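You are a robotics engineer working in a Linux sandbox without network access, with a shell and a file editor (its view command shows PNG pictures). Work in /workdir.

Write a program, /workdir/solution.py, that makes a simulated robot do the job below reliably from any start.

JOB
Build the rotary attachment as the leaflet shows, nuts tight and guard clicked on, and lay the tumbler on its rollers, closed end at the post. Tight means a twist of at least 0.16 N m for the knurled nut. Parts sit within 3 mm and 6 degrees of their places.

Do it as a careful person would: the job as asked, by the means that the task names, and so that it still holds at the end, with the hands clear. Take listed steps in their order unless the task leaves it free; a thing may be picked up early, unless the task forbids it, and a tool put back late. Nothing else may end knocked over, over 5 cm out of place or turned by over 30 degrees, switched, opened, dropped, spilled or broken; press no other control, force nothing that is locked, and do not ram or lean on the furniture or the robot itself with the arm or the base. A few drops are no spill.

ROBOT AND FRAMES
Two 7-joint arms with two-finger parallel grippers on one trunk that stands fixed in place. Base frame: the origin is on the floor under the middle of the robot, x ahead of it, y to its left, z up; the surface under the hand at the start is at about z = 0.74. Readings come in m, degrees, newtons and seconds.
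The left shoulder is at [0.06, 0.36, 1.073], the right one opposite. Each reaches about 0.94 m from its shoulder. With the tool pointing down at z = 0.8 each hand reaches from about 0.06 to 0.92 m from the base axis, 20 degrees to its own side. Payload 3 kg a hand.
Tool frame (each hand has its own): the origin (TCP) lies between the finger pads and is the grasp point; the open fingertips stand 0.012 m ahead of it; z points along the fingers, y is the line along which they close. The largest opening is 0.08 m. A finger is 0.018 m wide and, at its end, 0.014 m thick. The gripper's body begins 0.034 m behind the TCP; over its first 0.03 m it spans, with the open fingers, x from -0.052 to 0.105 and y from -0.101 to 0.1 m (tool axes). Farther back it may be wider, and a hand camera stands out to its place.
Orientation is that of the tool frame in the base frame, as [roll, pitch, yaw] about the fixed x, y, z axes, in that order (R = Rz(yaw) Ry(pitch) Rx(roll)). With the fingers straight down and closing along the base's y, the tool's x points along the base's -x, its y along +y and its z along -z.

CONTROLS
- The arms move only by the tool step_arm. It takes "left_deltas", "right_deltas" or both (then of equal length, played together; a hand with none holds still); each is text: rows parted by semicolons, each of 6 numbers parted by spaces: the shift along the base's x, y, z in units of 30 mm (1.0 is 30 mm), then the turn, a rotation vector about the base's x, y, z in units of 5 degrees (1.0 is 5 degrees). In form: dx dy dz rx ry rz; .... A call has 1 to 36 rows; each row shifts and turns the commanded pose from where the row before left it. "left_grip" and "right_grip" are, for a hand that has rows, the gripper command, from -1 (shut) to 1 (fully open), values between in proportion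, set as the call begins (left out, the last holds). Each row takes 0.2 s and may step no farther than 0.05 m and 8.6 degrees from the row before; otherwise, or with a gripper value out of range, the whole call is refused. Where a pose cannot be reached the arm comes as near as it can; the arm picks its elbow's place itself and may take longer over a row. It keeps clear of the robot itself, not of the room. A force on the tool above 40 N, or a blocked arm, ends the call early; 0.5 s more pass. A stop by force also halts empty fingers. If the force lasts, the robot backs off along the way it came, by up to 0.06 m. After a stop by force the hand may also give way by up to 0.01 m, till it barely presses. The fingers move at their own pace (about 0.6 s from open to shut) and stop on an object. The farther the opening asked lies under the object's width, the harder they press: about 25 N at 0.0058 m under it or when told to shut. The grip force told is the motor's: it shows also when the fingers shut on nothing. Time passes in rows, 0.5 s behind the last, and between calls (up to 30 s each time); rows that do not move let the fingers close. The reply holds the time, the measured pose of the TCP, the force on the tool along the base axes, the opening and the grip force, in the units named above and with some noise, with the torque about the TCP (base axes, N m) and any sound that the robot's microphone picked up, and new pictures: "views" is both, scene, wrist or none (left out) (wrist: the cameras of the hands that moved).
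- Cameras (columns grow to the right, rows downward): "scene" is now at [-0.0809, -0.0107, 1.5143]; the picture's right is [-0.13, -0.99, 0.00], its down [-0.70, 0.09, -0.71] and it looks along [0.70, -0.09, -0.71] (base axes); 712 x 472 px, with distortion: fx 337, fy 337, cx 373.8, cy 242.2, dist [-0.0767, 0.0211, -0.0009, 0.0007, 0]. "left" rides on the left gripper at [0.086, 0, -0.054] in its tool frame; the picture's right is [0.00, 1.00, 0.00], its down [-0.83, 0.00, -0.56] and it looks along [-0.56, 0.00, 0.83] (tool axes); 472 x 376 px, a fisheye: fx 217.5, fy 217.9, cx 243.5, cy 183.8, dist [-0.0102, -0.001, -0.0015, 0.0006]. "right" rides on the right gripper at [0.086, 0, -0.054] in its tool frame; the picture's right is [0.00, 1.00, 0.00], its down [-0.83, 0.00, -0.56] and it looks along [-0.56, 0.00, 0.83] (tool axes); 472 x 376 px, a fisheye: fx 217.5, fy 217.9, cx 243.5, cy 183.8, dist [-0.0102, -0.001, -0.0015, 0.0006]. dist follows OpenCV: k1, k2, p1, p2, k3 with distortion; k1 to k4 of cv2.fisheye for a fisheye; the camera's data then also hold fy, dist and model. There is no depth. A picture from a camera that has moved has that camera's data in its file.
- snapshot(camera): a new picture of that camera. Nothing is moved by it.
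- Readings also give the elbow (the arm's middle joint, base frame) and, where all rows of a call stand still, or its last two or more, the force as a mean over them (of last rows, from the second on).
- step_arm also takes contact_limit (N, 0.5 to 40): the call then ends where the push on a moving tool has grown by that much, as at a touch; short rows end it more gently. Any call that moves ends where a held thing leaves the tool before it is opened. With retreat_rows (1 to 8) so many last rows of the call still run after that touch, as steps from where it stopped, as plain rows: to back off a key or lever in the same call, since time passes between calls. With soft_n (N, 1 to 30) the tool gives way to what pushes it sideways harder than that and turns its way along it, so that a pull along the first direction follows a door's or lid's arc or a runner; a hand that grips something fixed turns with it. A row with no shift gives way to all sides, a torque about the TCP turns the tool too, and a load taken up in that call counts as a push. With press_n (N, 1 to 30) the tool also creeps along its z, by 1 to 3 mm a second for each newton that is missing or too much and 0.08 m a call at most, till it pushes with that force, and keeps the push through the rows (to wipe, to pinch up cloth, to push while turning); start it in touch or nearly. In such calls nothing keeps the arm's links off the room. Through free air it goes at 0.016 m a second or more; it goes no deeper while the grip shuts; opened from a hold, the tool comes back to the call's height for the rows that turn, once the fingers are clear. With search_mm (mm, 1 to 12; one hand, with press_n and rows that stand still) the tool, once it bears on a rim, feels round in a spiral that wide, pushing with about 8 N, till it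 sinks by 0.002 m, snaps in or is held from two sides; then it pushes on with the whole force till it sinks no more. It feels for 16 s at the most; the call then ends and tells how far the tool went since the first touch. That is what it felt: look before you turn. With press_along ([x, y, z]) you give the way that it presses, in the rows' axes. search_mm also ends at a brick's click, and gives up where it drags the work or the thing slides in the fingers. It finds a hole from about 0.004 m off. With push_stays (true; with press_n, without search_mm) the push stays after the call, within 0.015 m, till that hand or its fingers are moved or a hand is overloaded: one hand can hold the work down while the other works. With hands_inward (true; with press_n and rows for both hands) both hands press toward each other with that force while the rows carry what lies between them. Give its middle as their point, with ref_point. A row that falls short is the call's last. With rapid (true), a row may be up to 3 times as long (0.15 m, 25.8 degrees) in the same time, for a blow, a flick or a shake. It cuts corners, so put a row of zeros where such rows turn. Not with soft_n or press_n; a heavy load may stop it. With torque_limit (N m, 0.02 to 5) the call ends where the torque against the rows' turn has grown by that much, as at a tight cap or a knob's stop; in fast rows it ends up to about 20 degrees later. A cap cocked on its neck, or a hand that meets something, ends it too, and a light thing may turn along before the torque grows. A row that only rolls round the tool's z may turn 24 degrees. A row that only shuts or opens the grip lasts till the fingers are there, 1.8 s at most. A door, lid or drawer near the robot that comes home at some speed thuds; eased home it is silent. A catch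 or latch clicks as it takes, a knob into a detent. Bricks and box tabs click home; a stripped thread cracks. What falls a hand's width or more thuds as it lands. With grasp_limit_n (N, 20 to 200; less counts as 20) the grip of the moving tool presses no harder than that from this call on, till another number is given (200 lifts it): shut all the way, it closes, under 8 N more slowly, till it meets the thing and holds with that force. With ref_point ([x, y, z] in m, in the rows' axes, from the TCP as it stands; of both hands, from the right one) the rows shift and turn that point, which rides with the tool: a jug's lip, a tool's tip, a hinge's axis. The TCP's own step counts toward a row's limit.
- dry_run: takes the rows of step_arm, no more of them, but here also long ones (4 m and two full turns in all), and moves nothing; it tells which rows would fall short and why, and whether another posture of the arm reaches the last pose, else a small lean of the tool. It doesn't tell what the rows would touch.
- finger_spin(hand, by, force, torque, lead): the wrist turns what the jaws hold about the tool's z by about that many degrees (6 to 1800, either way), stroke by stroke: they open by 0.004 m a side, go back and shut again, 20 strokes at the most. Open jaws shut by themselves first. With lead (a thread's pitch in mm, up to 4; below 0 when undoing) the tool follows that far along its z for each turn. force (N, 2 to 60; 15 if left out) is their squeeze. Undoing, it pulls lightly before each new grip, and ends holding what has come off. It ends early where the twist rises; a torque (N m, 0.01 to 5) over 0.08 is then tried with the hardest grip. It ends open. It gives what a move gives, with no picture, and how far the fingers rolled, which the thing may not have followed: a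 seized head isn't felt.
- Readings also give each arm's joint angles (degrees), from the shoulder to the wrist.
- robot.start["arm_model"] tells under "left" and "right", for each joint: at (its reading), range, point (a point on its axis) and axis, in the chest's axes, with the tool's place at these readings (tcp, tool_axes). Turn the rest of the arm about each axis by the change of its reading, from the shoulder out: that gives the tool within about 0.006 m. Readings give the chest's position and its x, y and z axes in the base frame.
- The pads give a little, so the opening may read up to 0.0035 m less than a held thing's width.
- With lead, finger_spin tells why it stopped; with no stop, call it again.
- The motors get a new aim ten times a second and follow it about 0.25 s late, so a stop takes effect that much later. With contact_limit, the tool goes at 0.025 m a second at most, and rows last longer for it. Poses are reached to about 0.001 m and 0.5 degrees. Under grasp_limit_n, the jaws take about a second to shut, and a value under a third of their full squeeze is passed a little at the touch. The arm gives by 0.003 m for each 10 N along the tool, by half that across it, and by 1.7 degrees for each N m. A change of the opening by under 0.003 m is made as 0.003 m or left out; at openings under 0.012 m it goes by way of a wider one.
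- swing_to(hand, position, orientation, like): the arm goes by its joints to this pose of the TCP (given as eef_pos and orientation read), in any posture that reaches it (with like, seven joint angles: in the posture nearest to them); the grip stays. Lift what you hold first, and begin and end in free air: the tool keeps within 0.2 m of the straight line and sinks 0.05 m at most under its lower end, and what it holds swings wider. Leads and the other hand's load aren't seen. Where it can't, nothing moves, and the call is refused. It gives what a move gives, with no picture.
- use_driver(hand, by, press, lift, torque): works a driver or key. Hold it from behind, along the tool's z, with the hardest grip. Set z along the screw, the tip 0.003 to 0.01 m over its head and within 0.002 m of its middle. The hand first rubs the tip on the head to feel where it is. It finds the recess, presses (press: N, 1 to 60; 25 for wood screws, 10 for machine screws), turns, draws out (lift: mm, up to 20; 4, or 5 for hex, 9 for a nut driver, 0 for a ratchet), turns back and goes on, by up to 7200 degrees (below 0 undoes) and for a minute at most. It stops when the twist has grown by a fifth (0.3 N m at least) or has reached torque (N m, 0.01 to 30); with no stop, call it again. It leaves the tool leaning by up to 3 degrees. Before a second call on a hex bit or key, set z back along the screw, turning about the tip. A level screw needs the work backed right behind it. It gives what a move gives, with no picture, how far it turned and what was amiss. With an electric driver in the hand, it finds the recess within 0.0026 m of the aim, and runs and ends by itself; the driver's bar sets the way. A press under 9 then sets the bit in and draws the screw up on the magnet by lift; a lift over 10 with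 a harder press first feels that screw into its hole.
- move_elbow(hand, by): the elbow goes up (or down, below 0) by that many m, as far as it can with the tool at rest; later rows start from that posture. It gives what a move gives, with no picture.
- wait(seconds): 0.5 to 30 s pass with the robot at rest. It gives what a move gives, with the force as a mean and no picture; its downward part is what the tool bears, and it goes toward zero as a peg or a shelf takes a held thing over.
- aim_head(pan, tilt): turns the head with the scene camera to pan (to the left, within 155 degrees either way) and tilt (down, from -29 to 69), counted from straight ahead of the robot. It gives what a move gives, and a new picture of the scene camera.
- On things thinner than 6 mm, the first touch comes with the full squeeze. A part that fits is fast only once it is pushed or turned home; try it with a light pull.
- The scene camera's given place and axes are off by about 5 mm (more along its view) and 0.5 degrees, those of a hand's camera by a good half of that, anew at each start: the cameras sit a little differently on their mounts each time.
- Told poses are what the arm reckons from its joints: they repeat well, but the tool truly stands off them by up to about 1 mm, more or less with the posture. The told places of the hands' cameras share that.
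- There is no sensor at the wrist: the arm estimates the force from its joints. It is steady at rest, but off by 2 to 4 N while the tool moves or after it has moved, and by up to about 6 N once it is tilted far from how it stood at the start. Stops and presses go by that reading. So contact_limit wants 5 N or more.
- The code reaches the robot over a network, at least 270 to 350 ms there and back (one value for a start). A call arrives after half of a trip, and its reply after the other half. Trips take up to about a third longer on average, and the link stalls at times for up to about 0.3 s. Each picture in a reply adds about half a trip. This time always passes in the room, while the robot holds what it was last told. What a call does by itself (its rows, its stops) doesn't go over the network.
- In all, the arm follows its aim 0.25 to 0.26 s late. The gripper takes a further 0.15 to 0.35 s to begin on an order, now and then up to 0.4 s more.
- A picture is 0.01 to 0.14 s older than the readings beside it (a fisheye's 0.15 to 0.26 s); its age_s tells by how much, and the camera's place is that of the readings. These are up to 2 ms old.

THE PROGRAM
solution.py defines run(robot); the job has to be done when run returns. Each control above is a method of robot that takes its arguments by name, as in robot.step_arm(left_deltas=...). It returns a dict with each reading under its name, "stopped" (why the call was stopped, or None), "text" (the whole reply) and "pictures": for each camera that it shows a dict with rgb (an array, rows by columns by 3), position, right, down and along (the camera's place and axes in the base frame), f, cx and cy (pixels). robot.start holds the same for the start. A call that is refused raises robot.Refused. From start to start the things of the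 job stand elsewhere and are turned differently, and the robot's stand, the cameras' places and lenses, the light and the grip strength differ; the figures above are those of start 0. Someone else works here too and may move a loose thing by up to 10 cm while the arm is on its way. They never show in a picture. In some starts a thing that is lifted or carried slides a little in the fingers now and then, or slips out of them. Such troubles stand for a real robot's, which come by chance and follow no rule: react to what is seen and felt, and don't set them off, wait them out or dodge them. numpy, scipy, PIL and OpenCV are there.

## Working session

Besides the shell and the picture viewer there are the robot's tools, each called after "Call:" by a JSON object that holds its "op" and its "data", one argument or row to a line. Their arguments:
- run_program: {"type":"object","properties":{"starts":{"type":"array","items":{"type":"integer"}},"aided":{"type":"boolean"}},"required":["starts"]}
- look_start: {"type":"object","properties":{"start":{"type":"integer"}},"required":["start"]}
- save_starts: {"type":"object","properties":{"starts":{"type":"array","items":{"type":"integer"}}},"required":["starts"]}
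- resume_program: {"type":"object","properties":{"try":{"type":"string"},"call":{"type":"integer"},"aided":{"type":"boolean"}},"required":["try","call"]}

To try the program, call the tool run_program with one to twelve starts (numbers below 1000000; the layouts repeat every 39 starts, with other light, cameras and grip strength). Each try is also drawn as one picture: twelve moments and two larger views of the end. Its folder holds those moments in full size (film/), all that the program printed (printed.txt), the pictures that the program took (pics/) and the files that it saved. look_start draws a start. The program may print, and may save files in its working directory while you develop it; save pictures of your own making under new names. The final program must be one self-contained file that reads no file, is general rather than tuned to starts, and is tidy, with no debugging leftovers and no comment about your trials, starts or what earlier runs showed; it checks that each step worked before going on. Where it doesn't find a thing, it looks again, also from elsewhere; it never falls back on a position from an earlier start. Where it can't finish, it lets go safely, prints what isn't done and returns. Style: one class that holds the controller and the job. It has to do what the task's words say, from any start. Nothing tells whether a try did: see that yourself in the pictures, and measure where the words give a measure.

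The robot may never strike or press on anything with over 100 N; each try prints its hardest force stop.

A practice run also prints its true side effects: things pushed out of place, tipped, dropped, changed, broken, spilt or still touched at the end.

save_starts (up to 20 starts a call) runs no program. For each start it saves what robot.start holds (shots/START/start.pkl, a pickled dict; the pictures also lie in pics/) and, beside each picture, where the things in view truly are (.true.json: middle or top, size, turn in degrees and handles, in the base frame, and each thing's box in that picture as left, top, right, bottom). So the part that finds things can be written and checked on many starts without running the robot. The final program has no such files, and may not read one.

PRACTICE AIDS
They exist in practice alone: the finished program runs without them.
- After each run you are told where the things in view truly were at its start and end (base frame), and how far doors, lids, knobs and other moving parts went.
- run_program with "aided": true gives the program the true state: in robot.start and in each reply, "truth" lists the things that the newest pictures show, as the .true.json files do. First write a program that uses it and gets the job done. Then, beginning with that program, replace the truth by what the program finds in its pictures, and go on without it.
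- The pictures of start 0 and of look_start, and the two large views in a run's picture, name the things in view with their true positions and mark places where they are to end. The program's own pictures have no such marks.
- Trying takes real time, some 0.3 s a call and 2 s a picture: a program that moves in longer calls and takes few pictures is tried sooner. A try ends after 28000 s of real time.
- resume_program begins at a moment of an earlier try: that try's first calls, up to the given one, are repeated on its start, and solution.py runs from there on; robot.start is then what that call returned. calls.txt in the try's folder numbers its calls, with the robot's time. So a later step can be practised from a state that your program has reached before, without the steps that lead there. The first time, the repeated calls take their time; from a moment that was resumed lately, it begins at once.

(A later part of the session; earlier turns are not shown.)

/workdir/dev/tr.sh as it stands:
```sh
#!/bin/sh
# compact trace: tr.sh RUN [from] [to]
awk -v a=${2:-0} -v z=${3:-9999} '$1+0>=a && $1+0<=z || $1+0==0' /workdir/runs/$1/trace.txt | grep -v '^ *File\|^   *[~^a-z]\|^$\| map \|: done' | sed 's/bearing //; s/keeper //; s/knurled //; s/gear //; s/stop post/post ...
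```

Call:
{"op": "run_program", "data": {
  "starts": [196,197,198,199,200,201,202,203,204,205,206,207],
  "aided": true
}}

```text
start 196: the program ran to its end; ended at 961 s after 354 calls; force stops 0; side effects: none; picture: runs/028_start196/film.png
truly, at the start (base frame, m): rotary base middle [0.798, 0.16, 0.776], turned -88.0 degrees; bearing block middle [0.854, 0.353, 0.757], turned 159.0 degrees; bearing block middle [0.629, 0.372, 0.757], turned -12.0 degrees; bearing block middle [0.727, 0.374, 0.757], turned 123.0 degrees; bearing block middle [0.59, 0.522, 0.757], turned -1.0 degrees; stepper motor middle [0.7, 0.469, 0.763], turned -167.0 degrees; drive roller middle [0.732, -0.101, 0.763], turned -90.0 degrees; drive roller middle [0.732, -0.159, 0.763], turned -90.0 degrees; keeper bar middle [0.648, 0.29, 0.758], turned -102.0 degrees; keeper bar middle [0.645, 0.25, 0.758], turned -90.0 degrees; stop post middle [0.645, 0.09, 0.793], turned 0.0 degrees; steel tumbler middle [0.816, -0.035, 0.796], turned -9.0 degrees; knurled nut middle [0.611, 0.151, 0.752], turned -24.0 degrees; knurled nut middle [0.699, 0.138, 0.748], turned 69.0 degrees; gear guard middle [0.628, 0.008, 0.767], turned 6.0 degrees; swab tube middle [0.635, -0.32, 0.786], turned -90.0 degrees
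truly, at the end (base frame, m): rotary base middle [0.795, 0.159, 0.776], turned -88.0 degrees; bearing block middle [0.775, 0.041, 0.771], turned 92.0 degrees; bearing block middle [0.769, 0.213, 0.771], turned 92.0 degrees; bearing block middle [0.822, 0.042, 0.771], turned -88.0 degrees; stepper motor middle [0.792, 0.263, 0.777], turned -88.0 degrees; drive roller middle [0.819, 0.137, 0.784], turned -178.0 degrees; drive roller middle [0.771, 0.135, 0.784], turned -178.0 degrees; keeper bar middle [0.798, 0.041, 0.794], turned -88.0 degrees; keeper bar middle [0.794, 0.214, 0.794], turned -88.0 degrees; stop post middle [0.797, 0.069, 0.802], turned 32.0 degrees; steel tumbler middle [0.795, 0.133, 0.816], turned 2.0 degrees; knurled nut middle [0.793, 0.213, 0.806], turned 147.0 degrees; knurled nut middle [0.799, 0.041, 0.806], turned -12.0 degrees; gear guard middle [0.793, 0.239, 0.781], turned 92.0 degrees; lens brush middle [0.555, -0.4, 0.791], turned -90.0 degrees; dropper bottle middle [0.555, -0.32, 0.784], turned -90.0 degrees
354 The attachment is built and the tumbler lies on its rollers.
end 354 calls 961.0 s; cpu 73

start 197: the program ran to its end; ended at 856 s after 318 calls; force stops 0; side effects: none; picture: runs/028_start197/film.png
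truly, at the start (base frame, m): rotary base middle [0.801, 0.054, 0.776], turned -96.0 degrees; bearing block middle [0.629, 0.205, 0.757], turned 73.0 degrees; bearing block middle [0.741, 0.31, 0.757], turned -54.0 degrees; bearing block middle [0.833, 0.244, 0.757], turned 123.0 degrees; bearing block middle [0.813, 0.303, 0.757], turned 144.0 degrees; stepper motor middle [0.638, 0.293, 0.763], turned 157.0 degrees; drive roller middle [0.732, -0.251, 0.763], turned -90.0 degrees; drive roller middle [0.732, -0.309, 0.763], turned -90.0 degrees; keeper bar middle [0.645, 0.147, 0.758], turned -87.0 degrees; keeper bar middle [0.645, 0.1, 0.758], turned -90.0 degrees; stop post middle [0.645, -0.06, 0.793], turned 0.0 degrees; steel tumbler middle [0.671, -0.171, 0.796], turned 29.0 degrees; knurled nut middle [0.66, 0.051, 0.752], turned -2.0 degrees; knurled nut middle [0.594, -0.045, 0.75], turned -79.0 degrees; gear guard middle [0.592, -0.192, 0.767], turned -173.0 degrees; gripper finger middle [0.645, 0.41, 0.764], turned 8.0 degrees
truly, at the end (base frame, m): rotary base middle [0.798, 0.055, 0.776], turned -97.0 degrees; bearing block middle [0.781, 0.112, 0.771], turned 83.0 degrees; bearing block middle [0.76, -0.059, 0.771], turned -97.0 degrees; bearing block middle [0.807, -0.065, 0.771], turned 83.0 degrees; stepper motor middle [0.811, 0.158, 0.777], turned -97.0 degrees; drive roller middle [0.772, 0.034, 0.784], turned 173.0 degrees; drive roller middle [0.819, 0.027, 0.784], turned 173.0 degrees; keeper bar middle [0.784, -0.062, 0.794], turned -97.0 degrees; keeper bar middle [0.805, 0.109, 0.794], turned -97.0 degrees; stop post middle [0.787, -0.034, 0.802], turned -37.0 degrees; steel tumbler middle [0.795, 0.029, 0.817], turned 173.0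 degrees; knurled nut middle [0.805, 0.109, 0.806], turned -55.0 degrees; knurled nut middle [0.784, -0.062, 0.806], turned 37.0 degrees; gear guard middle [0.808, 0.134, 0.781], turned 83.0 degrees; dropper bottle middle [0.555, -0.47, 0.784], turned -90.0 degrees; lens brush middle [0.555, -0.55, 0.791], turned -90.0 degrees
318 The attachment is built and the tumbler lies on its rollers.
end 318 calls 855.6 s; cpu 59

start 198: the program ran to its end; ended at 1086 s after 355 calls; force stops 0; side effects: none; picture: runs/028_start198/film.png
truly, at the start (base frame, m): rotary base middle [0.8, 0.017, 0.776], turned -88.0 degrees; bearing block middle [0.821, 0.33, 0.757], turned -164.0 degrees; bearing block middle [0.753, 0.299, 0.757], turned 96.0 degrees; bearing block middle [0.593, 0.266, 0.757], turned 75.0 degrees; bearing block middle [0.611, 0.324, 0.757], turned 82.0 degrees; stepper motor middle [0.926, 0.281, 0.763], turned 107.0 degrees; drive roller middle [0.732, -0.251, 0.763], turned -90.0 degrees; drive roller middle [0.732, -0.309, 0.763], turned -90.0 degrees; keeper bar middle [0.647, 0.159, 0.758], turned -90.0 degrees; keeper bar middle [0.647, 0.071, 0.75], turned -93.0 degrees; stop post middle [0.645, -0.06, 0.793], turned 0.0 degrees; steel tumbler middle [0.844, -0.185, 0.796], turned 6.0 degrees; knurled nut middle [0.643, 0.114, 0.752], turned 163.0 degrees; knurled nut middle [0.688, -0.036, 0.752], turned 13.0 degrees; gear guard middle [0.66, -0.162, 0.767], turned -96.0 degrees; gripper finger middle [0.645, 0.41, 0.764], turned 8.0 degrees
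truly, at the end (base frame, m): rotary base middle [0.796, 0.017, 0.776], turned -88.0 degrees; bearing block middle [0.771, 0.07, 0.771], turned 92.0 degrees; bearing block middle [0.778, -0.102, 0.771], turned 92.0 degrees; bearing block middle [0.818, 0.073, 0.771], turned 92.0 degrees; bearing block middle [0.825, -0.1, 0.771], turned -88.0 degrees; stepper motor middle [0.793, 0.121, 0.777], turned -88.0 degrees; drive roller middle [0.821, -0.007, 0.784], turned -178.0 degrees; drive roller middle [0.774, -0.008, 0.784], turned -178.0 degrees; keeper bar middle [0.795, 0.072, 0.794], turned -88.0 degrees; keeper bar middle [0.801, -0.1, 0.794], turned -88.0 degrees; stop post middle [0.8, -0.072, 0.802], turned -28.0 degrees; steel tumbler middle [0.797, -0.009, 0.817], turned -178.0 degrees; knurled nut middle [0.801, -0.101, 0.806], turned -178.0 degrees; knurled nut middle [0.794, 0.071, 0.806], turned -180.0 degrees; gear guard middle [0.793, 0.097, 0.781], turned 92.0 degrees; dropper bottle middle [0.555, -0.47, 0.784], turned -90.0 degrees
355 The attachment is built and the tumbler lies on its rollers.
end 355 calls 1086.0 s; cpu 137

start 199: the program ran to its end; ended at 942 s after 355 calls; force stops 0; side effects: none; picture: runs/028_start199/film.png
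truly, at the start (base frame, m): rotary base middle [0.788, 0.111, 0.776], turned -97.0 degrees; bearing block middle [0.605, 0.348, 0.757], turned 14.0 degrees; bearing block middle [0.654, 0.298, 0.757], turned -163.0 degrees; bearing block middle [0.581, 0.076, 0.757], turned 68.0 degrees; bearing block middle [0.596, 0.263, 0.757], turned 126.0 degrees; stepper motor middle [0.903, 0.406, 0.763], turned -15.0 degrees; drive roller middle [0.732, -0.201, 0.763], turned -90.0 degrees; drive roller middle [0.732, -0.259, 0.763], turned -90.0 degrees; keeper bar middle [0.644, 0.198, 0.758], turned -76.0 degrees; keeper bar middle [0.645, 0.15, 0.758], turned -90.0 degrees; stop post middle [0.645, -0.01, 0.793], turned 0.0 degrees; steel tumbler middle [0.731, -0.088, 0.796], turned 1.0 degrees; knurled nut middle [0.672, 0.094, 0.752], turned 160.0 degrees; knurled nut middle [0.629, 0.041, 0.752], turned -1.0 degrees; gear guard middle [0.659, -0.108, 0.767], turned -166.0 degrees; swab tube middle [0.635, -0.42, 0.786], turned -90.0 degrees
truly, at the end (base frame, m): rotary base middle [0.785, 0.111, 0.776], turned -98.0 degrees; bearing block middle [0.744, -0.003, 0.771], turned 82.0 degrees; bearing block middle [0.816, 0.161, 0.771], turned -98.0 degrees; bearing block middle [0.792, -0.01, 0.771], turned 82.0 degrees; bearing block middle [0.768, 0.168, 0.771], turned 82.0 degrees; stepper motor middle [0.799, 0.214, 0.777], turned -98.0 degrees; drive roller middle [0.757, 0.089, 0.784], turned 172.0 degrees; drive roller middle [0.805, 0.082, 0.784], turned 172.0 degrees; keeper bar middle [0.768, -0.006, 0.794], turned 82.0 degrees; keeper bar middle [0.793, 0.165, 0.794], turned -98.0 degrees; stop post middle [0.772, 0.022, 0.802], turned 22.0 degrees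; steel tumbler middle [0.781, 0.085, 0.816], turned -8.0 degrees; knurled nut middle [0.792, 0.164, 0.806], turned -16.0 degrees; knurled nut middle [0.768, -0.006, 0.806], turned -19.0 degrees; gear guard middle [0.796, 0.19, 0.781], turned -98.0 degrees; lens brush middle [0.555, -0.5, 0.791], turned -90.0 degrees
134 the fingers did not close on the knurled nut as they should
141 the knurled nut is not where it was; looking for it
355 The attachment is built and the tumbler lies on its rollers.
end 355 calls 941.4 s; cpu 63

start 200: the program ran to its end; ended at 859 s after 318 calls; force stops 0; side effects: none; picture: runs/028_start200/film.png
truly, at the start (base frame, m): rotary base middle [0.746, 0.151, 0.776], turned -91.0 degrees; bearing block middle [0.666, 0.353, 0.757], turned 98.0 degrees; bearing block middle [0.593, 0.402, 0.757], turned -50.0 degrees; bearing block middle [0.659, 0.439, 0.757], turned 174.0 degrees; bearing block middle [0.575, 0.334, 0.757], turned -56.0 degrees; stepper motor middle [0.771, 0.393, 0.763], turned 7.0 degrees; drive roller middle [0.682, -0.151, 0.763], turned -90.0 degrees; drive roller middle [0.682, -0.209, 0.763], turned -90.0 degrees; keeper bar middle [0.592, 0.236, 0.758], turned -89.0 degrees; keeper bar middle [0.595, 0.2, 0.758], turned -90.0 degrees; stop post middle [0.595, 0.04, 0.793], turned 0.0 degrees; steel tumbler middle [0.777, -0.054, 0.796], turned 174.0 degrees; knurled nut middle [0.589, 0.12, 0.752], turned 95.0 degrees; knurled nut middle [0.531, 0.103, 0.747], turned 36.0 degrees; gear guard middle [0.657, -0.056, 0.767], turned -61.0 degrees; gripper finger middle [0.595, 0.51, 0.764], turned 8.0 degrees
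truly, at the end (base frame, m): rotary base middle [0.745, 0.151, 0.776], turned -91.0 degrees; bearing block middle [0.767, 0.033, 0.771], turned -91.0 degrees; bearing block middle [0.719, 0.033, 0.771], turned -91.0 degrees; bearing block middle [0.721, 0.205, 0.771], turned -91.0 degrees; stepper motor middle [0.746, 0.255, 0.777], turned -91.0 degrees; drive roller middle [0.768, 0.127, 0.784], turned 179.0 degrees; drive roller middle [0.72, 0.125, 0.784], turned 179.0 degrees; keeper bar middle [0.746, 0.206, 0.794], turned -91.0 degrees; keeper bar middle [0.743, 0.033, 0.794], turned -91.0 degrees; stop post middle [0.744, 0.061, 0.802], turned 30.0 degrees; steel tumbler middle [0.744, 0.124, 0.816], turned 0.0 degrees; knurled nut middle [0.745, 0.205, 0.806], turned 56.0 degrees; knurled nut middle [0.743, 0.033, 0.806], turned -17.0 degrees; gear guard middle [0.746, 0.231, 0.781], turned 89.0 degrees; lens brush middle [0.505, -0.45, 0.791], turned -90.0 degrees; dropper bottle middle [0.505, -0.37, 0.784], turned -90.0 degrees
105 the keeper bar slipped out of the fingers
318 The attachment is built and the tumbler lies on its rollers.
end 318 calls 858.9 s; cpu 53

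start 201: the program ran to its end; ended at 1004 s after 385 calls; force stops 0; side effects: none; picture: runs/028_start201/film.png
truly, at the start (base frame, m): rotary base middle [0.801, 0.154, 0.776], turned -85.0 degrees; bearing block middle [0.691, 0.451, 0.757], turned 58.0 degrees; bearing block middle [0.669, 0.307, 0.757], turned 118.0 degrees; bearing block middle [0.798, 0.39, 0.757], turned -40.0 degrees; bearing block middle [0.738, 0.411, 0.757], turned -179.0 degrees; stepper motor middle [0.946, 0.365, 0.763], turned -72.0 degrees; drive roller middle [0.732, -0.151, 0.763], turned -90.0 degrees; drive roller middle [0.732, -0.209, 0.763], turned -90.0 degrees; keeper bar middle [0.645, 0.25, 0.758], turned -90.0 degrees; keeper bar middle [0.646, 0.202, 0.758], turned -88.0 degrees; stop post middle [0.645, 0.04, 0.793], turned 0.0 degrees; steel tumbler middle [0.762, -0.068, 0.796], turned -36.0 degrees; knurled nut middle [0.696, 0.074, 0.75], turned 123.0 degrees; knurled nut middle [0.631, 0.095, 0.752], turned -6.0 degrees; gear guard middle [0.635, -0.061, 0.767], turned 143.0 degrees; swab tube middle [0.635, -0.37, 0.786], turned -90.0 degrees
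truly, at the end (base frame, m): rotary base middle [0.795, 0.153, 0.776], turned -87.0 degrees; bearing block middle [0.778, 0.034, 0.771], turned 93.0 degrees; bearing block middle [0.816, 0.209, 0.771], turned 93.0 degrees; bearing block middle [0.769, 0.206, 0.771], turned -87.0 degrees; bearing block middle [0.826, 0.037, 0.771], turned 93.0 degrees; stepper motor middle [0.79, 0.257, 0.777], turned -87.0 degrees; drive roller middle [0.821, 0.131, 0.784], turned -177.0 degrees; drive roller middle [0.773, 0.127, 0.784], turned -177.0 degrees; keeper bar middle [0.802, 0.036, 0.794], turned -87.0 degrees; keeper bar middle [0.793, 0.208, 0.794], turned -87.0 degrees; stop post middle [0.8, 0.063, 0.802], turned 48.0 degrees; steel tumbler middle [0.797, 0.126, 0.816], turned 3.0 degrees; knurled nut middle [0.802, 0.036, 0.806], turned 52.0 degrees; knurled nut middle [0.793, 0.207, 0.806], turned 167.0 degrees; gear guard middle [0.791, 0.233, 0.781], turned -87.0 degrees; lens brush middle [0.555, -0.45, 0.791], turned -90.0 degrees
385 The attachment is built and the tumbler lies on its rollers.
end 385 calls 1003.8 s; cpu 63

start 202: the program ran to its end; ended at 1846 s after 594 calls; force stops 0; side effects: none; picture: runs/028_start202/film.png
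truly, at the start (base frame, m): rotary base middle [0.802, 0.107, 0.776], turned -85.0 degrees; bearing block middle [0.695, 0.391, 0.757], turned -74.0 degrees; bearing block middle [0.911, 0.406, 0.757], turned 50.0 degrees; bearing block middle [0.652, 0.317, 0.757], turned -35.0 degrees; bearing block middle [0.744, 0.337, 0.757], turned 67.0 degrees; stepper motor middle [0.793, 0.409, 0.763], turned -71.0 degrees; drive roller middle [0.732, -0.151, 0.763], turned -90.0 degrees; drive roller middle [0.732, -0.209, 0.763], turned -90.0 degrees; keeper bar middle [0.642, 0.244, 0.758], turned -92.0 degrees; keeper bar middle [0.645, 0.2, 0.758], turned -90.0 degrees; stop post middle [0.645, 0.04, 0.793], turned 0.0 degrees; steel tumbler middle [0.761, -0.087, 0.796], turned 4.0 degrees; knurled nut middle [0.699, 0.1, 0.749], turned 13.0 degrees; knurled nut middle [0.579, 0.103, 0.747], turned 61.0 degrees; gear guard middle [0.636, -0.061, 0.767], turned 174.0 degrees; swab tube middle [0.635, -0.37, 0.786], turned -90.0 degrees
truly, at the end (base frame, m): rotary base middle [0.8, 0.106, 0.776], turned -86.0 degrees; bearing block middle [0.833, -0.01, 0.771], turned -86.0 degrees; bearing block middle [0.785, -0.014, 0.771], turned 94.0 degrees; bearing block middle [0.772, 0.158, 0.771], turned -86.0 degrees; stepper motor middle [0.792, 0.209, 0.777], turned -86.0 degrees; drive roller middle [0.826, 0.085, 0.784], turned -176.0 degrees; drive roller middle [0.779, 0.079, 0.784], turned -176.0 degrees; keeper bar middle [0.796, 0.16, 0.794], turned -86.0 degrees; keeper bar middle [0.809, -0.012, 0.794], turned 94.0 degrees; stop post middle [0.807, 0.016, 0.802], turned 53.0 degrees; steel tumbler middle [0.802, 0.08, 0.816], turned -175.0 degrees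; knurled nut middle [0.796, 0.159, 0.806], turned -52.0 degrees; knurled nut middle [0.809, -0.012, 0.806], turned 23.0 degrees; gear guard middle [0.794, 0.185, 0.781], turned -86.0 degrees; lens brush middle [0.555, -0.45, 0.791], turned -90.0 degrees; dropper bottle middle [0.555, -0.37, 0.784], turned -90.0 degrees
45 the bearing block slipped out of the fingers
142 the keeper bar slipped out of the fingers
222 the keeper bar slipped out of the fingers
250 the keeper bar slipped out of the fingers
274 the keeper bar slipped out of the fingers
513 the stop post slipped out of the fingers
532 the stop post slipped out of the fingers
594 The attachment is built and the tumbler lies on its rollers.
end 594 calls 1845.6 s; cpu 301

start 203: the program ran to its end; ended at 819 s after 305 calls; force stops 0; side effects: none; picture: runs/028_start203/film.png
truly, at the start (base frame, m): rotary base middle [0.775, 0.163, 0.776], turned -90.0 degrees; bearing block middle [0.707, 0.499, 0.757], turned 101.0 degrees; bearing block middle [0.912, 0.369, 0.757], turned -146.0 degrees; bearing block middle [0.828, 0.386, 0.757], turned -5.0 degrees; bearing block middle [0.76, 0.398, 0.757], turned -151.0 degrees; stepper motor middle [0.675, 0.411, 0.763], turned -113.0 degrees; drive roller middle [0.732, -0.101, 0.763], turned -90.0 degrees; drive roller middle [0.732, -0.159, 0.763], turned -90.0 degrees; keeper bar middle [0.644, 0.303, 0.758], turned -97.0 degrees; keeper bar middle [0.645, 0.25, 0.758], turned -90.0 degrees; stop post middle [0.645, 0.09, 0.793], turned 0.0 degrees; steel tumbler middle [0.814, -0.032, 0.796], turned -2.0 degrees; knurled nut middle [0.594, 0.16, 0.75], turned 142.0 degrees; knurled nut middle [0.581, 0.094, 0.747],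 turned -161.0 degrees; gear guard middle [0.647, -0.032, 0.767], turned 94.0 degrees; gripper finger middle [0.645, 0.56, 0.764], turned 8.0 degrees
truly, at the end (base frame, m): rotary base middle [0.775, 0.163, 0.776], turned -90.0 degrees; bearing block middle [0.799, 0.045, 0.771], turned 90.0 degrees; bearing block middle [0.751, 0.045, 0.771], turned -90.0 degrees; bearing block middle [0.75, 0.217, 0.771], turned -90.0 degrees; stepper motor middle [0.774, 0.267, 0.777], turned -89.0 degrees; drive roller middle [0.798, 0.139, 0.784], turned -180.0 degrees; drive roller middle [0.75, 0.14, 0.784], turned -180.0 degrees; keeper bar middle [0.775, 0.045, 0.794], turned 90.0 degrees; keeper bar middle [0.775, 0.217, 0.794], turned -90.0 degrees; stop post middle [0.775, 0.073, 0.802], turned 15.0 degrees; steel tumbler middle [0.774, 0.137, 0.816], turned -179.0 degrees; knurled nut middle [0.775, 0.045, 0.806], turned 35.0 degrees; knurled nut middle [0.774, 0.217, 0.806], turned -167.0 degrees; gear guard middle [0.774, 0.242, 0.781], turned 90.0 degrees; lens brush middle [0.555, -0.4, 0.791], turned -90.0 degrees; dropper bottle middle [0.555, -0.32, 0.784], turned -90.0 degrees
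305 The attachment is built and the tumbler lies on its rollers.
end 305 calls 819.2 s; cpu 69

start 204: the program ran to its end; ended at 827 s after 301 calls; force stops 0; side effects: none; picture: runs/028_start204/film.png
truly, at the start (base frame, m): rotary base middle [0.738, 0.019, 0.776], turned -94.0 degrees; bearing block middle [0.798, 0.262, 0.757], turned 128.0 degrees; bearing block middle [0.624, 0.234, 0.757], turned -134.0 degrees; bearing block middle [0.718, 0.283, 0.757], turned -120.0 degrees; bearing block middle [0.622, 0.327, 0.757], turned -129.0 degrees; stepper motor middle [0.706, 0.221, 0.763], turned 93.0 degrees; drive roller middle [0.682, -0.251, 0.763], turned -90.0 degrees; drive roller middle [0.682, -0.309, 0.763], turned -90.0 degrees; keeper bar middle [0.595, 0.15, 0.758], turned -90.0 degrees; keeper bar middle [0.595, 0.089, 0.758], turned -95.0 degrees; stop post middle [0.595, -0.06, 0.793], turned 0.0 degrees; steel tumbler middle [0.741, -0.181, 0.796], turned -2.0 degrees; knurled nut middle [0.594, 0.016, 0.752], turned 159.0 degrees; knurled nut middle [0.593, -0.122, 0.747], turned 5.0 degrees; gear guard middle [0.614, -0.172, 0.767], turned -95.0 degrees; gripper finger middle [0.595, 0.41, 0.764], turned 8.0 degrees
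truly, at the end (base frame, m): rotary base middle [0.736, 0.019, 0.776], turned -94.0 degrees; bearing block middle [0.764, 0.072, 0.771], turned 86.0 degrees; bearing block middle [0.716, 0.074, 0.771], turned -94.0 degrees; bearing block middle [0.752, -0.1, 0.771], turned 86.0 degrees; bearing block middle [0.704, -0.097, 0.771], turned 86.0 degrees; stepper motor middle [0.743, 0.123, 0.777], turned -94.0 degrees; drive roller middle [0.758, -0.008, 0.784], turned 176.0 degrees; drive roller middle [0.711, -0.003, 0.784], turned 176.0 degrees; keeper bar middle [0.728, -0.098, 0.794], turned -94.0 degrees; keeper bar middle [0.741, 0.073, 0.794], turned -94.0 degrees; stop post middle [0.73, -0.071, 0.802], turned 41.0 degrees; steel tumbler middle [0.734, -0.007, 0.817], turned 176.0 degrees; knurled nut middle [0.74, 0.073, 0.806], turned 140.0 degrees; knurled nut middle [0.728, -0.099, 0.806], turned -47.0 degrees; gear guard middle [0.742, 0.098, 0.781], turned -94.0 degrees; dropper bottle middle [0.505, -0.47, 0.784], turned -90.0 degrees
301 The attachment is built and the tumbler lies on its rollers.
end 301 calls 826.5 s; cpu 66

start 205: the program ran to its end; ended at 836 s after 316 calls; force stops 0; side effects: none; picture: runs/028_start205/film.png
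truly, at the start (base frame, m): rotary base middle [0.735, 0.167, 0.776], turned -90.0 degrees; bearing block middle [0.64, 0.482, 0.757], turned -51.0 degrees; bearing block middle [0.566, 0.419, 0.757], turned -124.0 degrees; bearing block middle [0.602, 0.356, 0.757], turned -95.0 degrees; bearing block middle [0.871, 0.466, 0.757], turned 50.0 degrees; stepper motor middle [0.788, 0.382, 0.763], turned 2.0 degrees; drive roller middle [0.682, -0.101, 0.763], turned -90.0 degrees; drive roller middle [0.682, -0.159, 0.763], turned -90.0 degrees; keeper bar middle [0.595, 0.3, 0.758], turned -90.0 degrees; keeper bar middle [0.595, 0.265, 0.758], turned -94.0 degrees; stop post middle [0.595, 0.09, 0.793], turned 0.0 degrees; steel tumbler middle [0.709, -0.03, 0.796], turned 3.0 degrees; knurled nut middle [0.606, 0.149, 0.752], turned -14.0 degrees; knurled nut middle [0.559, 0.198, 0.752], turned 68.0 degrees; gear guard middle [0.629, -0.001, 0.767], turned -179.0 degrees; swab tube middle [0.585, -0.32, 0.786], turned -90.0 degrees
truly, at the end (base frame, m): rotary base middle [0.734, 0.167, 0.776], turned -90.0 degrees; bearing block middle [0.758, 0.049, 0.771], turned -89.0 degrees; bearing block middle [0.709, 0.221, 0.771], turned -91.0 degrees; bearing block middle [0.757, 0.221, 0.771], turned -90.0 degrees; bearing block middle [0.71, 0.05, 0.771], turned 90.0 degrees; stepper motor middle [0.733, 0.272, 0.777], turned -90.0 degrees; drive roller middle [0.757, 0.142, 0.784], turned -180.0 degrees; drive roller middle [0.71, 0.143, 0.784], turned -180.0 degrees; keeper bar middle [0.734, 0.049, 0.794], turned -90.0 degrees; keeper bar middle [0.734, 0.221, 0.794], turned -90.0 degrees; stop post middle [0.734, 0.077, 0.802], turned -15.0 degrees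; steel tumbler middle [0.733, 0.14, 0.817], turned -180.0 degrees; knurled nut middle [0.734, 0.221, 0.806], turned 177.0 degrees; knurled nut middle [0.734, 0.049, 0.806], turned 86.0 degrees; gear guard middle [0.734, 0.247, 0.781], turned -90.0 degrees; lens brush middle [0.505, -0.4, 0.791], turned -90.0 degrees
94 the hand has no room to bring the keeper bar home as it is held
102 the keeper bar cannot go to its place as it is held
114 the keeper bar cannot go to its place as it is held
122 the keeper bar cannot go to its place as it is held
316 The attachment is built and the tumbler lies on its rollers.
end 316 calls 836.1 s; cpu 50

start 206: the program ran to its end; ended at 919 s after 332 calls; force stops 0; side effects: none; picture: runs/028_start206/film.png
truly, at the start (base frame, m): rotary base middle [0.756, 0.175, 0.776], turned -87.0 degrees; bearing block middle [0.539, 0.365, 0.757], turned 136.0 degrees; bearing block middle [0.802, 0.386, 0.757], turned 153.0 degrees; bearing block middle [0.647, 0.514, 0.757], turned -132.0 degrees; bearing block middle [0.756, 0.39, 0.757], turned -165.0 degrees; stepper motor middle [0.647, 0.391, 0.763], turned 172.0 degrees; drive roller middle [0.682, -0.101, 0.763], turned -90.0 degrees; drive roller middle [0.682, -0.159, 0.763], turned -90.0 degrees; keeper bar middle [0.595, 0.285, 0.758], turned -86.0 degrees; keeper bar middle [0.595, 0.25, 0.758], turned -90.0 degrees; stop post middle [0.595, 0.09, 0.793], turned 0.0 degrees; steel tumbler middle [0.787, -0.029, 0.796], turned 115.0 degrees; knurled nut middle [0.648, 0.189, 0.75], turned 115.0 degrees; knurled nut middle [0.523, 0.19, 0.747], turned -80.0 degrees; gear guard middle [0.565, 0.009, 0.767], turned 26.0 degrees; dropper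 bottle middle [0.505, -0.32, 0.784], turned -90.0 degrees
truly, at the end (base frame, m): rotary base middle [0.753, 0.175, 0.776], turned -87.0 degrees; bearing block middle [0.783, 0.059, 0.771], turned 94.0 degrees; bearing block middle [0.726, 0.227, 0.771], turned -87.0 degrees; bearing block middle [0.736, 0.056, 0.771], turned -87.0 degrees; bearing block middle [0.774, 0.23, 0.771], turned -86.0 degrees; stepper motor middle [0.747, 0.279, 0.777], turned -87.0 degrees; drive roller middle [0.779, 0.151, 0.784], turned -177.0 degrees; drive roller middle [0.73, 0.15, 0.784], turned -177.0 degrees; keeper bar middle [0.759, 0.058, 0.794], turned -87.0 degrees; keeper bar middle [0.75, 0.229, 0.794], turned 93.0 degrees; stop post middle [0.758, 0.085, 0.802], turned -35.0 degrees; steel tumbler middle [0.754, 0.149, 0.816], turned -177.0 degrees; knurled nut middle [0.76, 0.057, 0.806], turned 87.0 degrees; knurled nut middle [0.75, 0.229, 0.806], turned 160.0 degrees; gear guard middle [0.748, 0.255, 0.781], turned 93.0 degrees; lens brush middle [0.505, -0.4, 0.791], turned -90.0 degrees
73 the motor is not where it was; looking for it
332 The attachment is built and the tumbler lies on its rollers.
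end 332 calls 918.9 s; cpu 64

start 207: the program ran to its end; ended at 807 s after 336 calls; force stops 0; side effects: none; picture: runs/028_start207/film.png
truly, at the start (base frame, m): rotary base middle [0.793, 0.143, 0.776], turned -97.0 degrees; bearing block middle [0.573, 0.045, 0.757], turned 23.0 degrees; bearing block middle [0.736, 0.449, 0.757], turned -177.0 degrees; bearing block middle [0.63, 0.435, 0.757], turned -175.0 degrees; bearing block middle [0.736, 0.323, 0.757], turned -56.0 degrees; stepper motor middle [0.908, 0.422, 0.763], turned 3.0 degrees; drive roller middle [0.732, -0.151, 0.763], turned -90.0 degrees; drive roller middle [0.732, -0.209, 0.763], turned -90.0 degrees; keeper bar middle [0.642, 0.241, 0.758], turned -92.0 degrees; keeper bar middle [0.645, 0.2, 0.758], turned -90.0 degrees; stop post middle [0.645, 0.04, 0.793], turned 0.0 degrees; steel tumbler middle [0.82, -0.071, 0.796], turned -9.0 degrees; knurled nut middle [0.581, 0.119, 0.747], turned -10.0 degrees; knurled nut middle [0.687, 0.082, 0.752], turned -85.0 degrees; gear guard middle [0.649, -0.042, 0.767], turned 14.0 degrees; gripper finger middle [0.645, 0.51, 0.764], turned 8.0 degrees
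truly, at the end (base frame, m): rotary base middle [0.792, 0.143, 0.776], turned -96.0 degrees; bearing block middle [0.803, 0.023, 0.771], turned 84.0 degrees; bearing block middle [0.774, 0.2, 0.771], turned 84.0 degrees; bearing block middle [0.755, 0.029, 0.771], turned 84.0 degrees; bearing block middle [0.822, 0.194, 0.771], turned -96.0 degrees; stepper motor middle [0.804, 0.247, 0.777], turned -96.0 degrees; drive roller middle [0.814, 0.116, 0.784], turned 174.0 degrees; drive roller middle [0.766, 0.122, 0.784], turned 174.0 degrees; keeper bar middle [0.779, 0.025, 0.794], turned 84.0 degrees; keeper bar middle [0.798, 0.197, 0.794], turned -96.0 degrees; stop post middle [0.782, 0.053, 0.802], turned 8.0 degrees; steel tumbler middle [0.789, 0.116, 0.816], turned 174.0 degrees; knurled nut middle [0.779, 0.026, 0.806], turned -71.0 degrees; knurled nut middle [0.798, 0.197, 0.806], turned -129.0 degrees; gear guard middle [0.801, 0.222, 0.781], turned -96.0 degrees; lens brush middle [0.555, -0.45, 0.791], turned -90.0 degrees
336 The attachment is built and the tumbler lies on its rollers.
end 336 calls 806.8 s; cpu 55
```

```bash
cd /workdir; ls runs/028_start205; cd dev; sh tr.sh 028_start205 85 135 | cut -c1-170
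```

```text
calls.txt
film
film.png
log.pkl
pics
printed.txt
solution.py
trace.txt
 85 276.2 held(slid [0. 0. 0.] 0.1) roller q0.83 [712 143 810] err [-0.3 -1.2 0.7] yaw 177.1/180.0 t 89.8/89
 85 276.2 base(True moved [-0.6 0.3] 0.04) base q0.62 [735 167 778] err [-0.2 -0.3 1.7] yaw -90.0/-90.0 t 0.0/0
 89 283.0 base(True moved [0.4 -0.6] 0.04) base q0.64 [735 166 778] err [0.2 -0.8 2.5] yaw -90.0/-90.0 t 0.0/0
 89 283.0 sits(True off 0.3) roller q0.80 [711 142 784] err [-0. -0.9 0.2] yaw -167.5/-180.0 t 91.1/90
 89 283.0 take bar left final cost 8.1 leans [0, 0] tight 1
 90 288.4 see1(True moved 0.2 0) bar q0.92 [594 265 758] err [-0.6 -0. 0.2] yaw 86.4/-94.0 t 0.0/0
 94 297.8 held(slid [0.5 -0.2 -1.2] 0.0) bar q0.90 [734 221 828] err [-0.9 -0.3 1.6] yaw 89.9/-90.0 t 0.2/0
 94 297.8 base(True moved [-0.7 0.7] 0.15) base q0.69 [735 167 778] err [-0.5 -0.2 1.8] yaw -89.8/-90.0 t 0.1/0
 94 297.8 * the hand has no room to bring the bar home as it is held
 98 307.4 see1(True moved 0.6 0) bar q0.92 [595 265 758] err [-0. 0.2 0.2] yaw 86.7/-93.0 t 0.0/0
 98 307.4 take bar left final cost 8.6 leans [0, 0] tight 1
 99 309.0 see1(True moved 0.1 0) bar q0.92 [595 265 758] err [-0.1 0.2 0.2] yaw 86.6/-93.0 t 0.0/0
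 102 314.5 * the bar cannot go to its place as it is held
 106 321.1 see1(True moved 0.7 0) bar q0.92 [595 265 758] err [-0.6 -0.3 0.2] yaw 86.7/-93.0 t 0.0/0
 108 328.7 see2(True moved 0.6 1) bar q0.81 [595 301 758] err [-0.2 -0.2 0.2] yaw 89.5/-91.0 t 0.0/0
 110 338.1 see2(True moved 0.2 0) bar q0.80 [596 265 758] err [-0.5 -0.4 0.3] yaw 86.6/-93.0 t 0.0/0
 110 338.1 take bar left final cost 8.2 leans [0, 0] tight 1
 111 341.4 see1(True moved 0.9 0) bar q0.92 [596 265 758] err [-0.4 0.5 0.3] yaw 86.8/-93.0 t 0.0/0
 114 346.8 * the bar cannot go to its place as it is held
 118 353.3 see1(True moved 0.4 1) bar q0.92 [596 265 758] err [-0.2 0.2 0.3] yaw 87.5/-93.0 t 0.0/0
 118 353.3 take bar left final cost 8.6 leans [8, 7] tight 1
 119 355.2 see1(True moved 0.4 0) bar q0.91 [596 265 758] err [-0.4 -0.2 0.3] yaw 87.2/-93.0 t 0.0/0
 122 360.7 * the bar cannot go to its place as it is held
 126 367.3 see1(True moved 0.5 1) bar q0.91 [595 265 758] err [-0.6 0.3 0.3] yaw 87.8/-92.0 t 0.0/0
 126 367.3 take bar left final cost 8.7 leans [8, 7] tight 1
 127 369.0 see1(True moved 1.1 0) bar q0.91 [596 264 758] err [-0.3 -0.8 0.3] yaw 87.7/-92.0 t 0.0/0
 131 378.4 held(slid [0.5 -0.1 -0.2] 0.0) bar q0.81 [734 221 826] err [-0.5 -0.2 0.4] yaw 89.7/-90.0 t 0.4/0
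 131 378.4 base(True moved [-0.2 0. ] 0.08) base q0.69 [734 167 778] err [-0.6 -0.3 2.5] yaw -89.8/-90.0 t 0.1/0
 135 385.8 base(True moved [0.1 0.3] 0.10) base q0.71 [734 167 778] err [-0.6 0.1 1.8] yaw -89.9/-90.0 t 0.1/0
 135 385.8 sits(True off 1.3) bar q0.82 [733 221 795] err [-1.7 0.2 0.7] yaw 90.0/-90.0 t 1.0/0
 135 385.8 take bar left final cost 1.0 leans [0, 0] tight 0
```

```bash
cd /workdir/dev; sh tr.sh 028_start202 130 300 | cut -c1-170
```

```text
 130 432.0 held(slid [-0.1 -0. -0. ] 0.0) roller q0.68 [779 83 798] err [-0.6 2.7 -0.6] yaw 4.5/-175.0 t 89.9/89
 130 432.0 base(True moved [0.6 0.4] 0.25) base q0.50 [801 108 778] err [-0.5 1.3 2. ] yaw -85.5/-85.0 t 0.0/0
 134 443.7 base(True moved [-0.4 -0.3] 0.11) base q0.60 [801 108 778] err [-0.8 1. 1.9] yaw -85.4/-85.0 t 0.1/0
 134 443.7 sits(True off 0.9) roller q0.70 [780 83 783] err [-0.5 2.7 -0.7] yaw -2.8/-175.0 t 88.7/90
 134 443.7 take bar left final cost 2.4 leans [0, 0] tight 0
 138 455.9 see1(True moved 0.7 0) bar q0.83 [644 200 758] err [-1.3 0.1 0.2] yaw 90.4/-90.0 t 0.0/0
 142 461.4 STOP stopped in row 7 (left hand): the held thing left the tool; the commanded pose is now the measured one
 142 463.4 * the bar slipped out of the fingers
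 153 501.2 base(True moved [0.4 -1.4] 0.11) base q0.61 [801 107 778] err [-0.5 -0.5 2. ] yaw -85.4/-85.0 t 0.0/0
 153 501.2 see8(True moved 0.8 0) tumbler q0.59 [746 321 796] err [0.2 0.7 0.1] yaw 0.5/-26.0 t 0.0/0
 153 501.2 see8(True moved 1.0 0) guard q0.71 [635 -61 767] err [-1.4 -0.4 -0. ] yaw -5.9/174.0 t 0.0/0
 153 501.2 see8(True moved 0.5 0) bar q0.75 [641 245 758] err [-0.6 0.6 0.3] yaw 88.6/-92.0 t 0.0/0
 153 501.2 see8(True moved 0.7 0) post q0.73 [644 40 792] err [-1.2 -0.1 -0.7] yaw 0.1/0.0 t 0.0/0
 153 501.2 see8(True moved 0.6 0) nut q0.78 [577 102 748] err [-1.6 -0.5 0.6] yaw -0.0/61.0 t 0.0/0
 153 501.2 see8(True moved 21.3 29) nut q0.52 [707 81 748] err [-1. -0.3 -0.1] yaw 7.3/49.0 t 0.0/0
 158 521.4 see2(True moved 1.3 2) bar q0.81 [705 127 757] err [-0.4 -0.3 1.3] yaw 115.3/95.0 t 85.7/90
 158 521.4 take bar left final cost 2.4 leans [7, 8] tight 0
 159 527.4 see1(True moved 0.3 0) bar q0.86 [642 245 758] err [-0. 1. 0.3] yaw 88.5/-92.0 t 0.0/0
 163 537.0 held(slid [0.7 -0. -0.2] 0.0) bar q0.77 [797 161 826] err [-1.3 -0.5 0.8] yaw 94.5/-86.0 t 0.1/0
 163 537.0 base(True moved [-1. 0.6] 0.12) base q0.69 [801 107 777] err [-1.4 0.2 1.2] yaw -85.4/-85.0 t 0.1/0
 167 544.9 base(True moved [0.5 -0.4] 0.09) base q0.68 [801 107 777] err [-1. -0.2 1.2] yaw -85.4/-85.0 t 0.0/0
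 167 544.9 sits(True off 2.0) bar q0.76 [795 161 795] err [-1.8 0. 0.7] yaw 94.3/-85.0 t 0.9/0
 167 544.9 take bar left hop cost 26.4 leans [25, 42] tight 0
 168 556.1 see1(True moved 0.8 1) bar q0.87 [705 127 757] err [0.2 0.2 1.3] yaw 116.0/95.0 t 85.7/90
 177 579.2 see2(True moved 9.8 90) bar q0.77 [623 65 753] err [-0. 0.2 0. ] yaw 4.5/-172.0 t 90.0/90
 177 579.2 take post right hop cost 33.2 leans [0, 0] tight 0
 181 601.1 see1(True moved 1.2 0) post q0.76 [646 39 792] err [-0.4 -0.7 -0.7] yaw 60.0/0.0 t 0.0/0
 188 617.0 see1(True moved 1.7 0) post q0.76 [747 -159 791] err [0.1 0.3 -1.7] yaw -0.0/-1.0 t 0.0/0
 188 617.0 take bar left hop cost 28.5 leans [7, 42] tight 0
 190 630.8 see1(True moved 5.1 7) bar q0.83 [623 68 757] err [-0.5 3.2 4.2] yaw 95.4/-172.0 t 90.3/90
 202 664.7 see2(True moved 5.9 96) bar q0.85 [637 -165 749] err [-0. -0.8 0.6] yaw -41.5/51.0 t 95.5/90
 202 664.7 take bar right hop cost 26.4 leans [23, 42] tight 0
 203 672.2 see1(True moved 2.1 6) bar q0.84 [637 -167 748] err [0.3 -2.8 -0. ] yaw 110.0/51.0 t 90.0/90
 214 711.5 see2(True moved 16.6 90) bar q0.70 [630 66 753] err [-0.7 0.1 0. ] yaw -6.0/-5.0 t 90.0/90
 214 711.5 take bar left hop cost 28.5 leans [7, 42] tight 0
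 218 729.2 see1(True moved 4.8 8) bar q0.91 [631 69 757] err [0.3 3.1 3.7] yaw 108.3/-5.0 t 86.8/90
 222 734.8 STOP stopped in row 16 (left hand): the held thing left the tool; the commanded pose is now the measured one
 222 739.0 * the bar slipped out of the fingers
 234 779.9 base(True moved [0.5 -0.4] 0.05) base q0.63 [801 106 778] err [-0.5 -0.6 2.2] yaw -85.4/-85.0 t 0.1/0
 234 779.9 see8(True moved 0.7 0) tumbler q0.60 [747 321 796] err [0.5 0.7 0. ] yaw 0.2/-26.0 t 0.0/0
 234 779.9 see8(True moved 1.3 0) guard q0.74 [634 -61 767] err [-0.8 -0.3 -0. ] yaw -6.4/173.0 t 0.0/0
 234 779.9 see8(True moved 0.9 0) post q0.71 [747 -160 791] err [-0.2 -0.6 -1.7] yaw 0.1/-1.0 t 0.0/0
 234 779.9 see8(True moved 0.4 0) nut q0.79 [578 103 748] err [-1.3 -0.4 0.6] yaw -0.1/61.0 t 0.0/0
 234 779.9 see8(True moved 0.7 0) nut q0.74 [707 80 748] err [-0.2 0.1 0.6] yaw 7.0/49.0 t 0.0/0
 236 791.4 see2(True moved 1.1 7) bar q0.81 [643 -137 746] err [-1.2 -0.3 1.2] yaw 170.8/171.0 t 7.2/0
 236 791.4 take guard left hop cost 12.2 leans [0, 0] tight 0
 238 801.5 see1(True moved 2.2 1) guard q0.82 [635 -60 767] err [0.2 0.9 -0. ] yaw -6.4/173.0 t 0.0/0
 245 820.7 see1(True moved 2.1 0) guard q0.82 [624 391 767] err [-0.7 0.7 -0. ] yaw 30.0/-150.0 t 0.0/0
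 245 820.7 take bar left final cost 8.4 leans [31, 30] tight 0
 246 827.8 see1(True moved 0.8 0) bar q0.91 [643 -138 746] err [-0.5 -0.7 1.2] yaw 170.9/171.0 t 7.2/0
 250 833.7 STOP stopped in row 18 (left hand): the held thing left the tool; the commanded pose is now the measured one
 250 838.1 * the bar slipped out of the fingers
 264 880.2 base(True moved [-0.1 0.3] 0.17) base q0.64 [801 107 778] err [-0.6 -0.4 2.4] yaw -85.2/-85.0 t 0.1/0
 264 880.2 see8(True moved 1.1 0) tumbler q0.53 [746 321 796] err [0.3 1.1 0. ] yaw 0.0/-26.0 t 0.0/0
 264 880.2 see8(True moved 1.2 0) guard q0.61 [623 390 767] err [-1.8 0.1 -0. ] yaw 30.2/-150.0 t 0.0/0
 264 880.2 see8(True moved 1.1 0) post q0.72 [747 -160 791] err [-0.2 -0.8 -1.7] yaw 0.0/-1.0 t 0.0/0
 264 880.2 see8(True moved 0.4 0) nut q0.79 [578 103 748] err [-1.3 -0.4 0.6] yaw -0.1/61.0 t 0.0/0
 264 880.2 see8(True moved 0.6 0) nut q0.75 [707 80 748] err [-0.1 0.2 0.6] yaw 7.0/49.0 t 0.0/0
 266 890.8 see2(True moved 1.1 0) bar q0.70 [672 -109 748] err [-0.7 0.2 -0. ] yaw 159.3/179.0 t 90.0/90
 268 900.3 see2(True moved 0.6 4) bar q0.81 [672 -109 748] err [-0.5 0.4 0.5] yaw 171.8/179.0 t 94.1/90
 268 900.3 take bar left hop cost 25.2 leans [45, 42] tight 0
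 270 916.0 see1(True moved 1.1 0) bar q0.86 [674 -109 748] err [0.6 0.3 0.5] yaw 171.9/179.0 t 94.1/90
 274 921.6 STOP stopped in row 10 (left hand): the held thing left the tool; the commanded pose is now the measured one
 274 925.0 * the bar slipped out of the fingers
 290 970.5 base(True moved [0.3 -0. ] 0.11) base q0.63 [802 107 778] err [-0.3 -0.4 2. ] yaw -85.3/-85.0 t 0.1/0
 290 970.5 see8(True moved 0.9 0) tumbler q0.55 [746 321 796] err [0.3 0.8 0.1] yaw 0.5/-26.0 t 0.0/0
 290 970.5 see8(True moved 0.6 0) guard q0.63 [624 391 767] err [-1.3 0.8 -0. ] yaw 30.0/-150.0 t 0.0/0
 290 970.5 see8(True moved 1.4 0) post q0.70 [747 -160 791] err [-0.2 -1.1 -1.7] yaw 0.0/-1.0 t 0.0/0
 290 970.5 see8(True moved 0.4 0) nut q0.79 [578 103 748] err [-1.4 -0.4 0.6] yaw -0.1/61.0 t 0.0/0
 290 970.5 see8(True moved 0.6 0) nut q0.74 [707 80 748] err [-0.1 0.2 0.6] yaw 7.0/49.0 t 0.0/0
 292 981.6 see2(True moved 1.0 0) bar q0.76 [627 -109 745] err [-0.5 -0.2 0.2] yaw 21.9/-158.0 t 0.0/0
 292 981.6 take bar right final cost 5.7 leans [15, 15] tight 0
 295 988.9 see1(True moved 1.5 0) bar q0.82 [629 -110 745] err [0.9 -0.8 0.2] yaw -158.1/-158.0 t 0.0/0
 299 999.7 held(slid [-0.1 0.2 -0. ] 0.1) bar q0.76 [811 -12 826] err [-1.2 0.3 -0.1] yaw 94.9/95.0 t 0.3/0
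 299 999.7 base(True moved [-1.8 0.9] 0.12) base q0.74 [800 108 778] err [-2.1 0.6 1.9] yaw -85.4/-85.0 t 0.1/0
```

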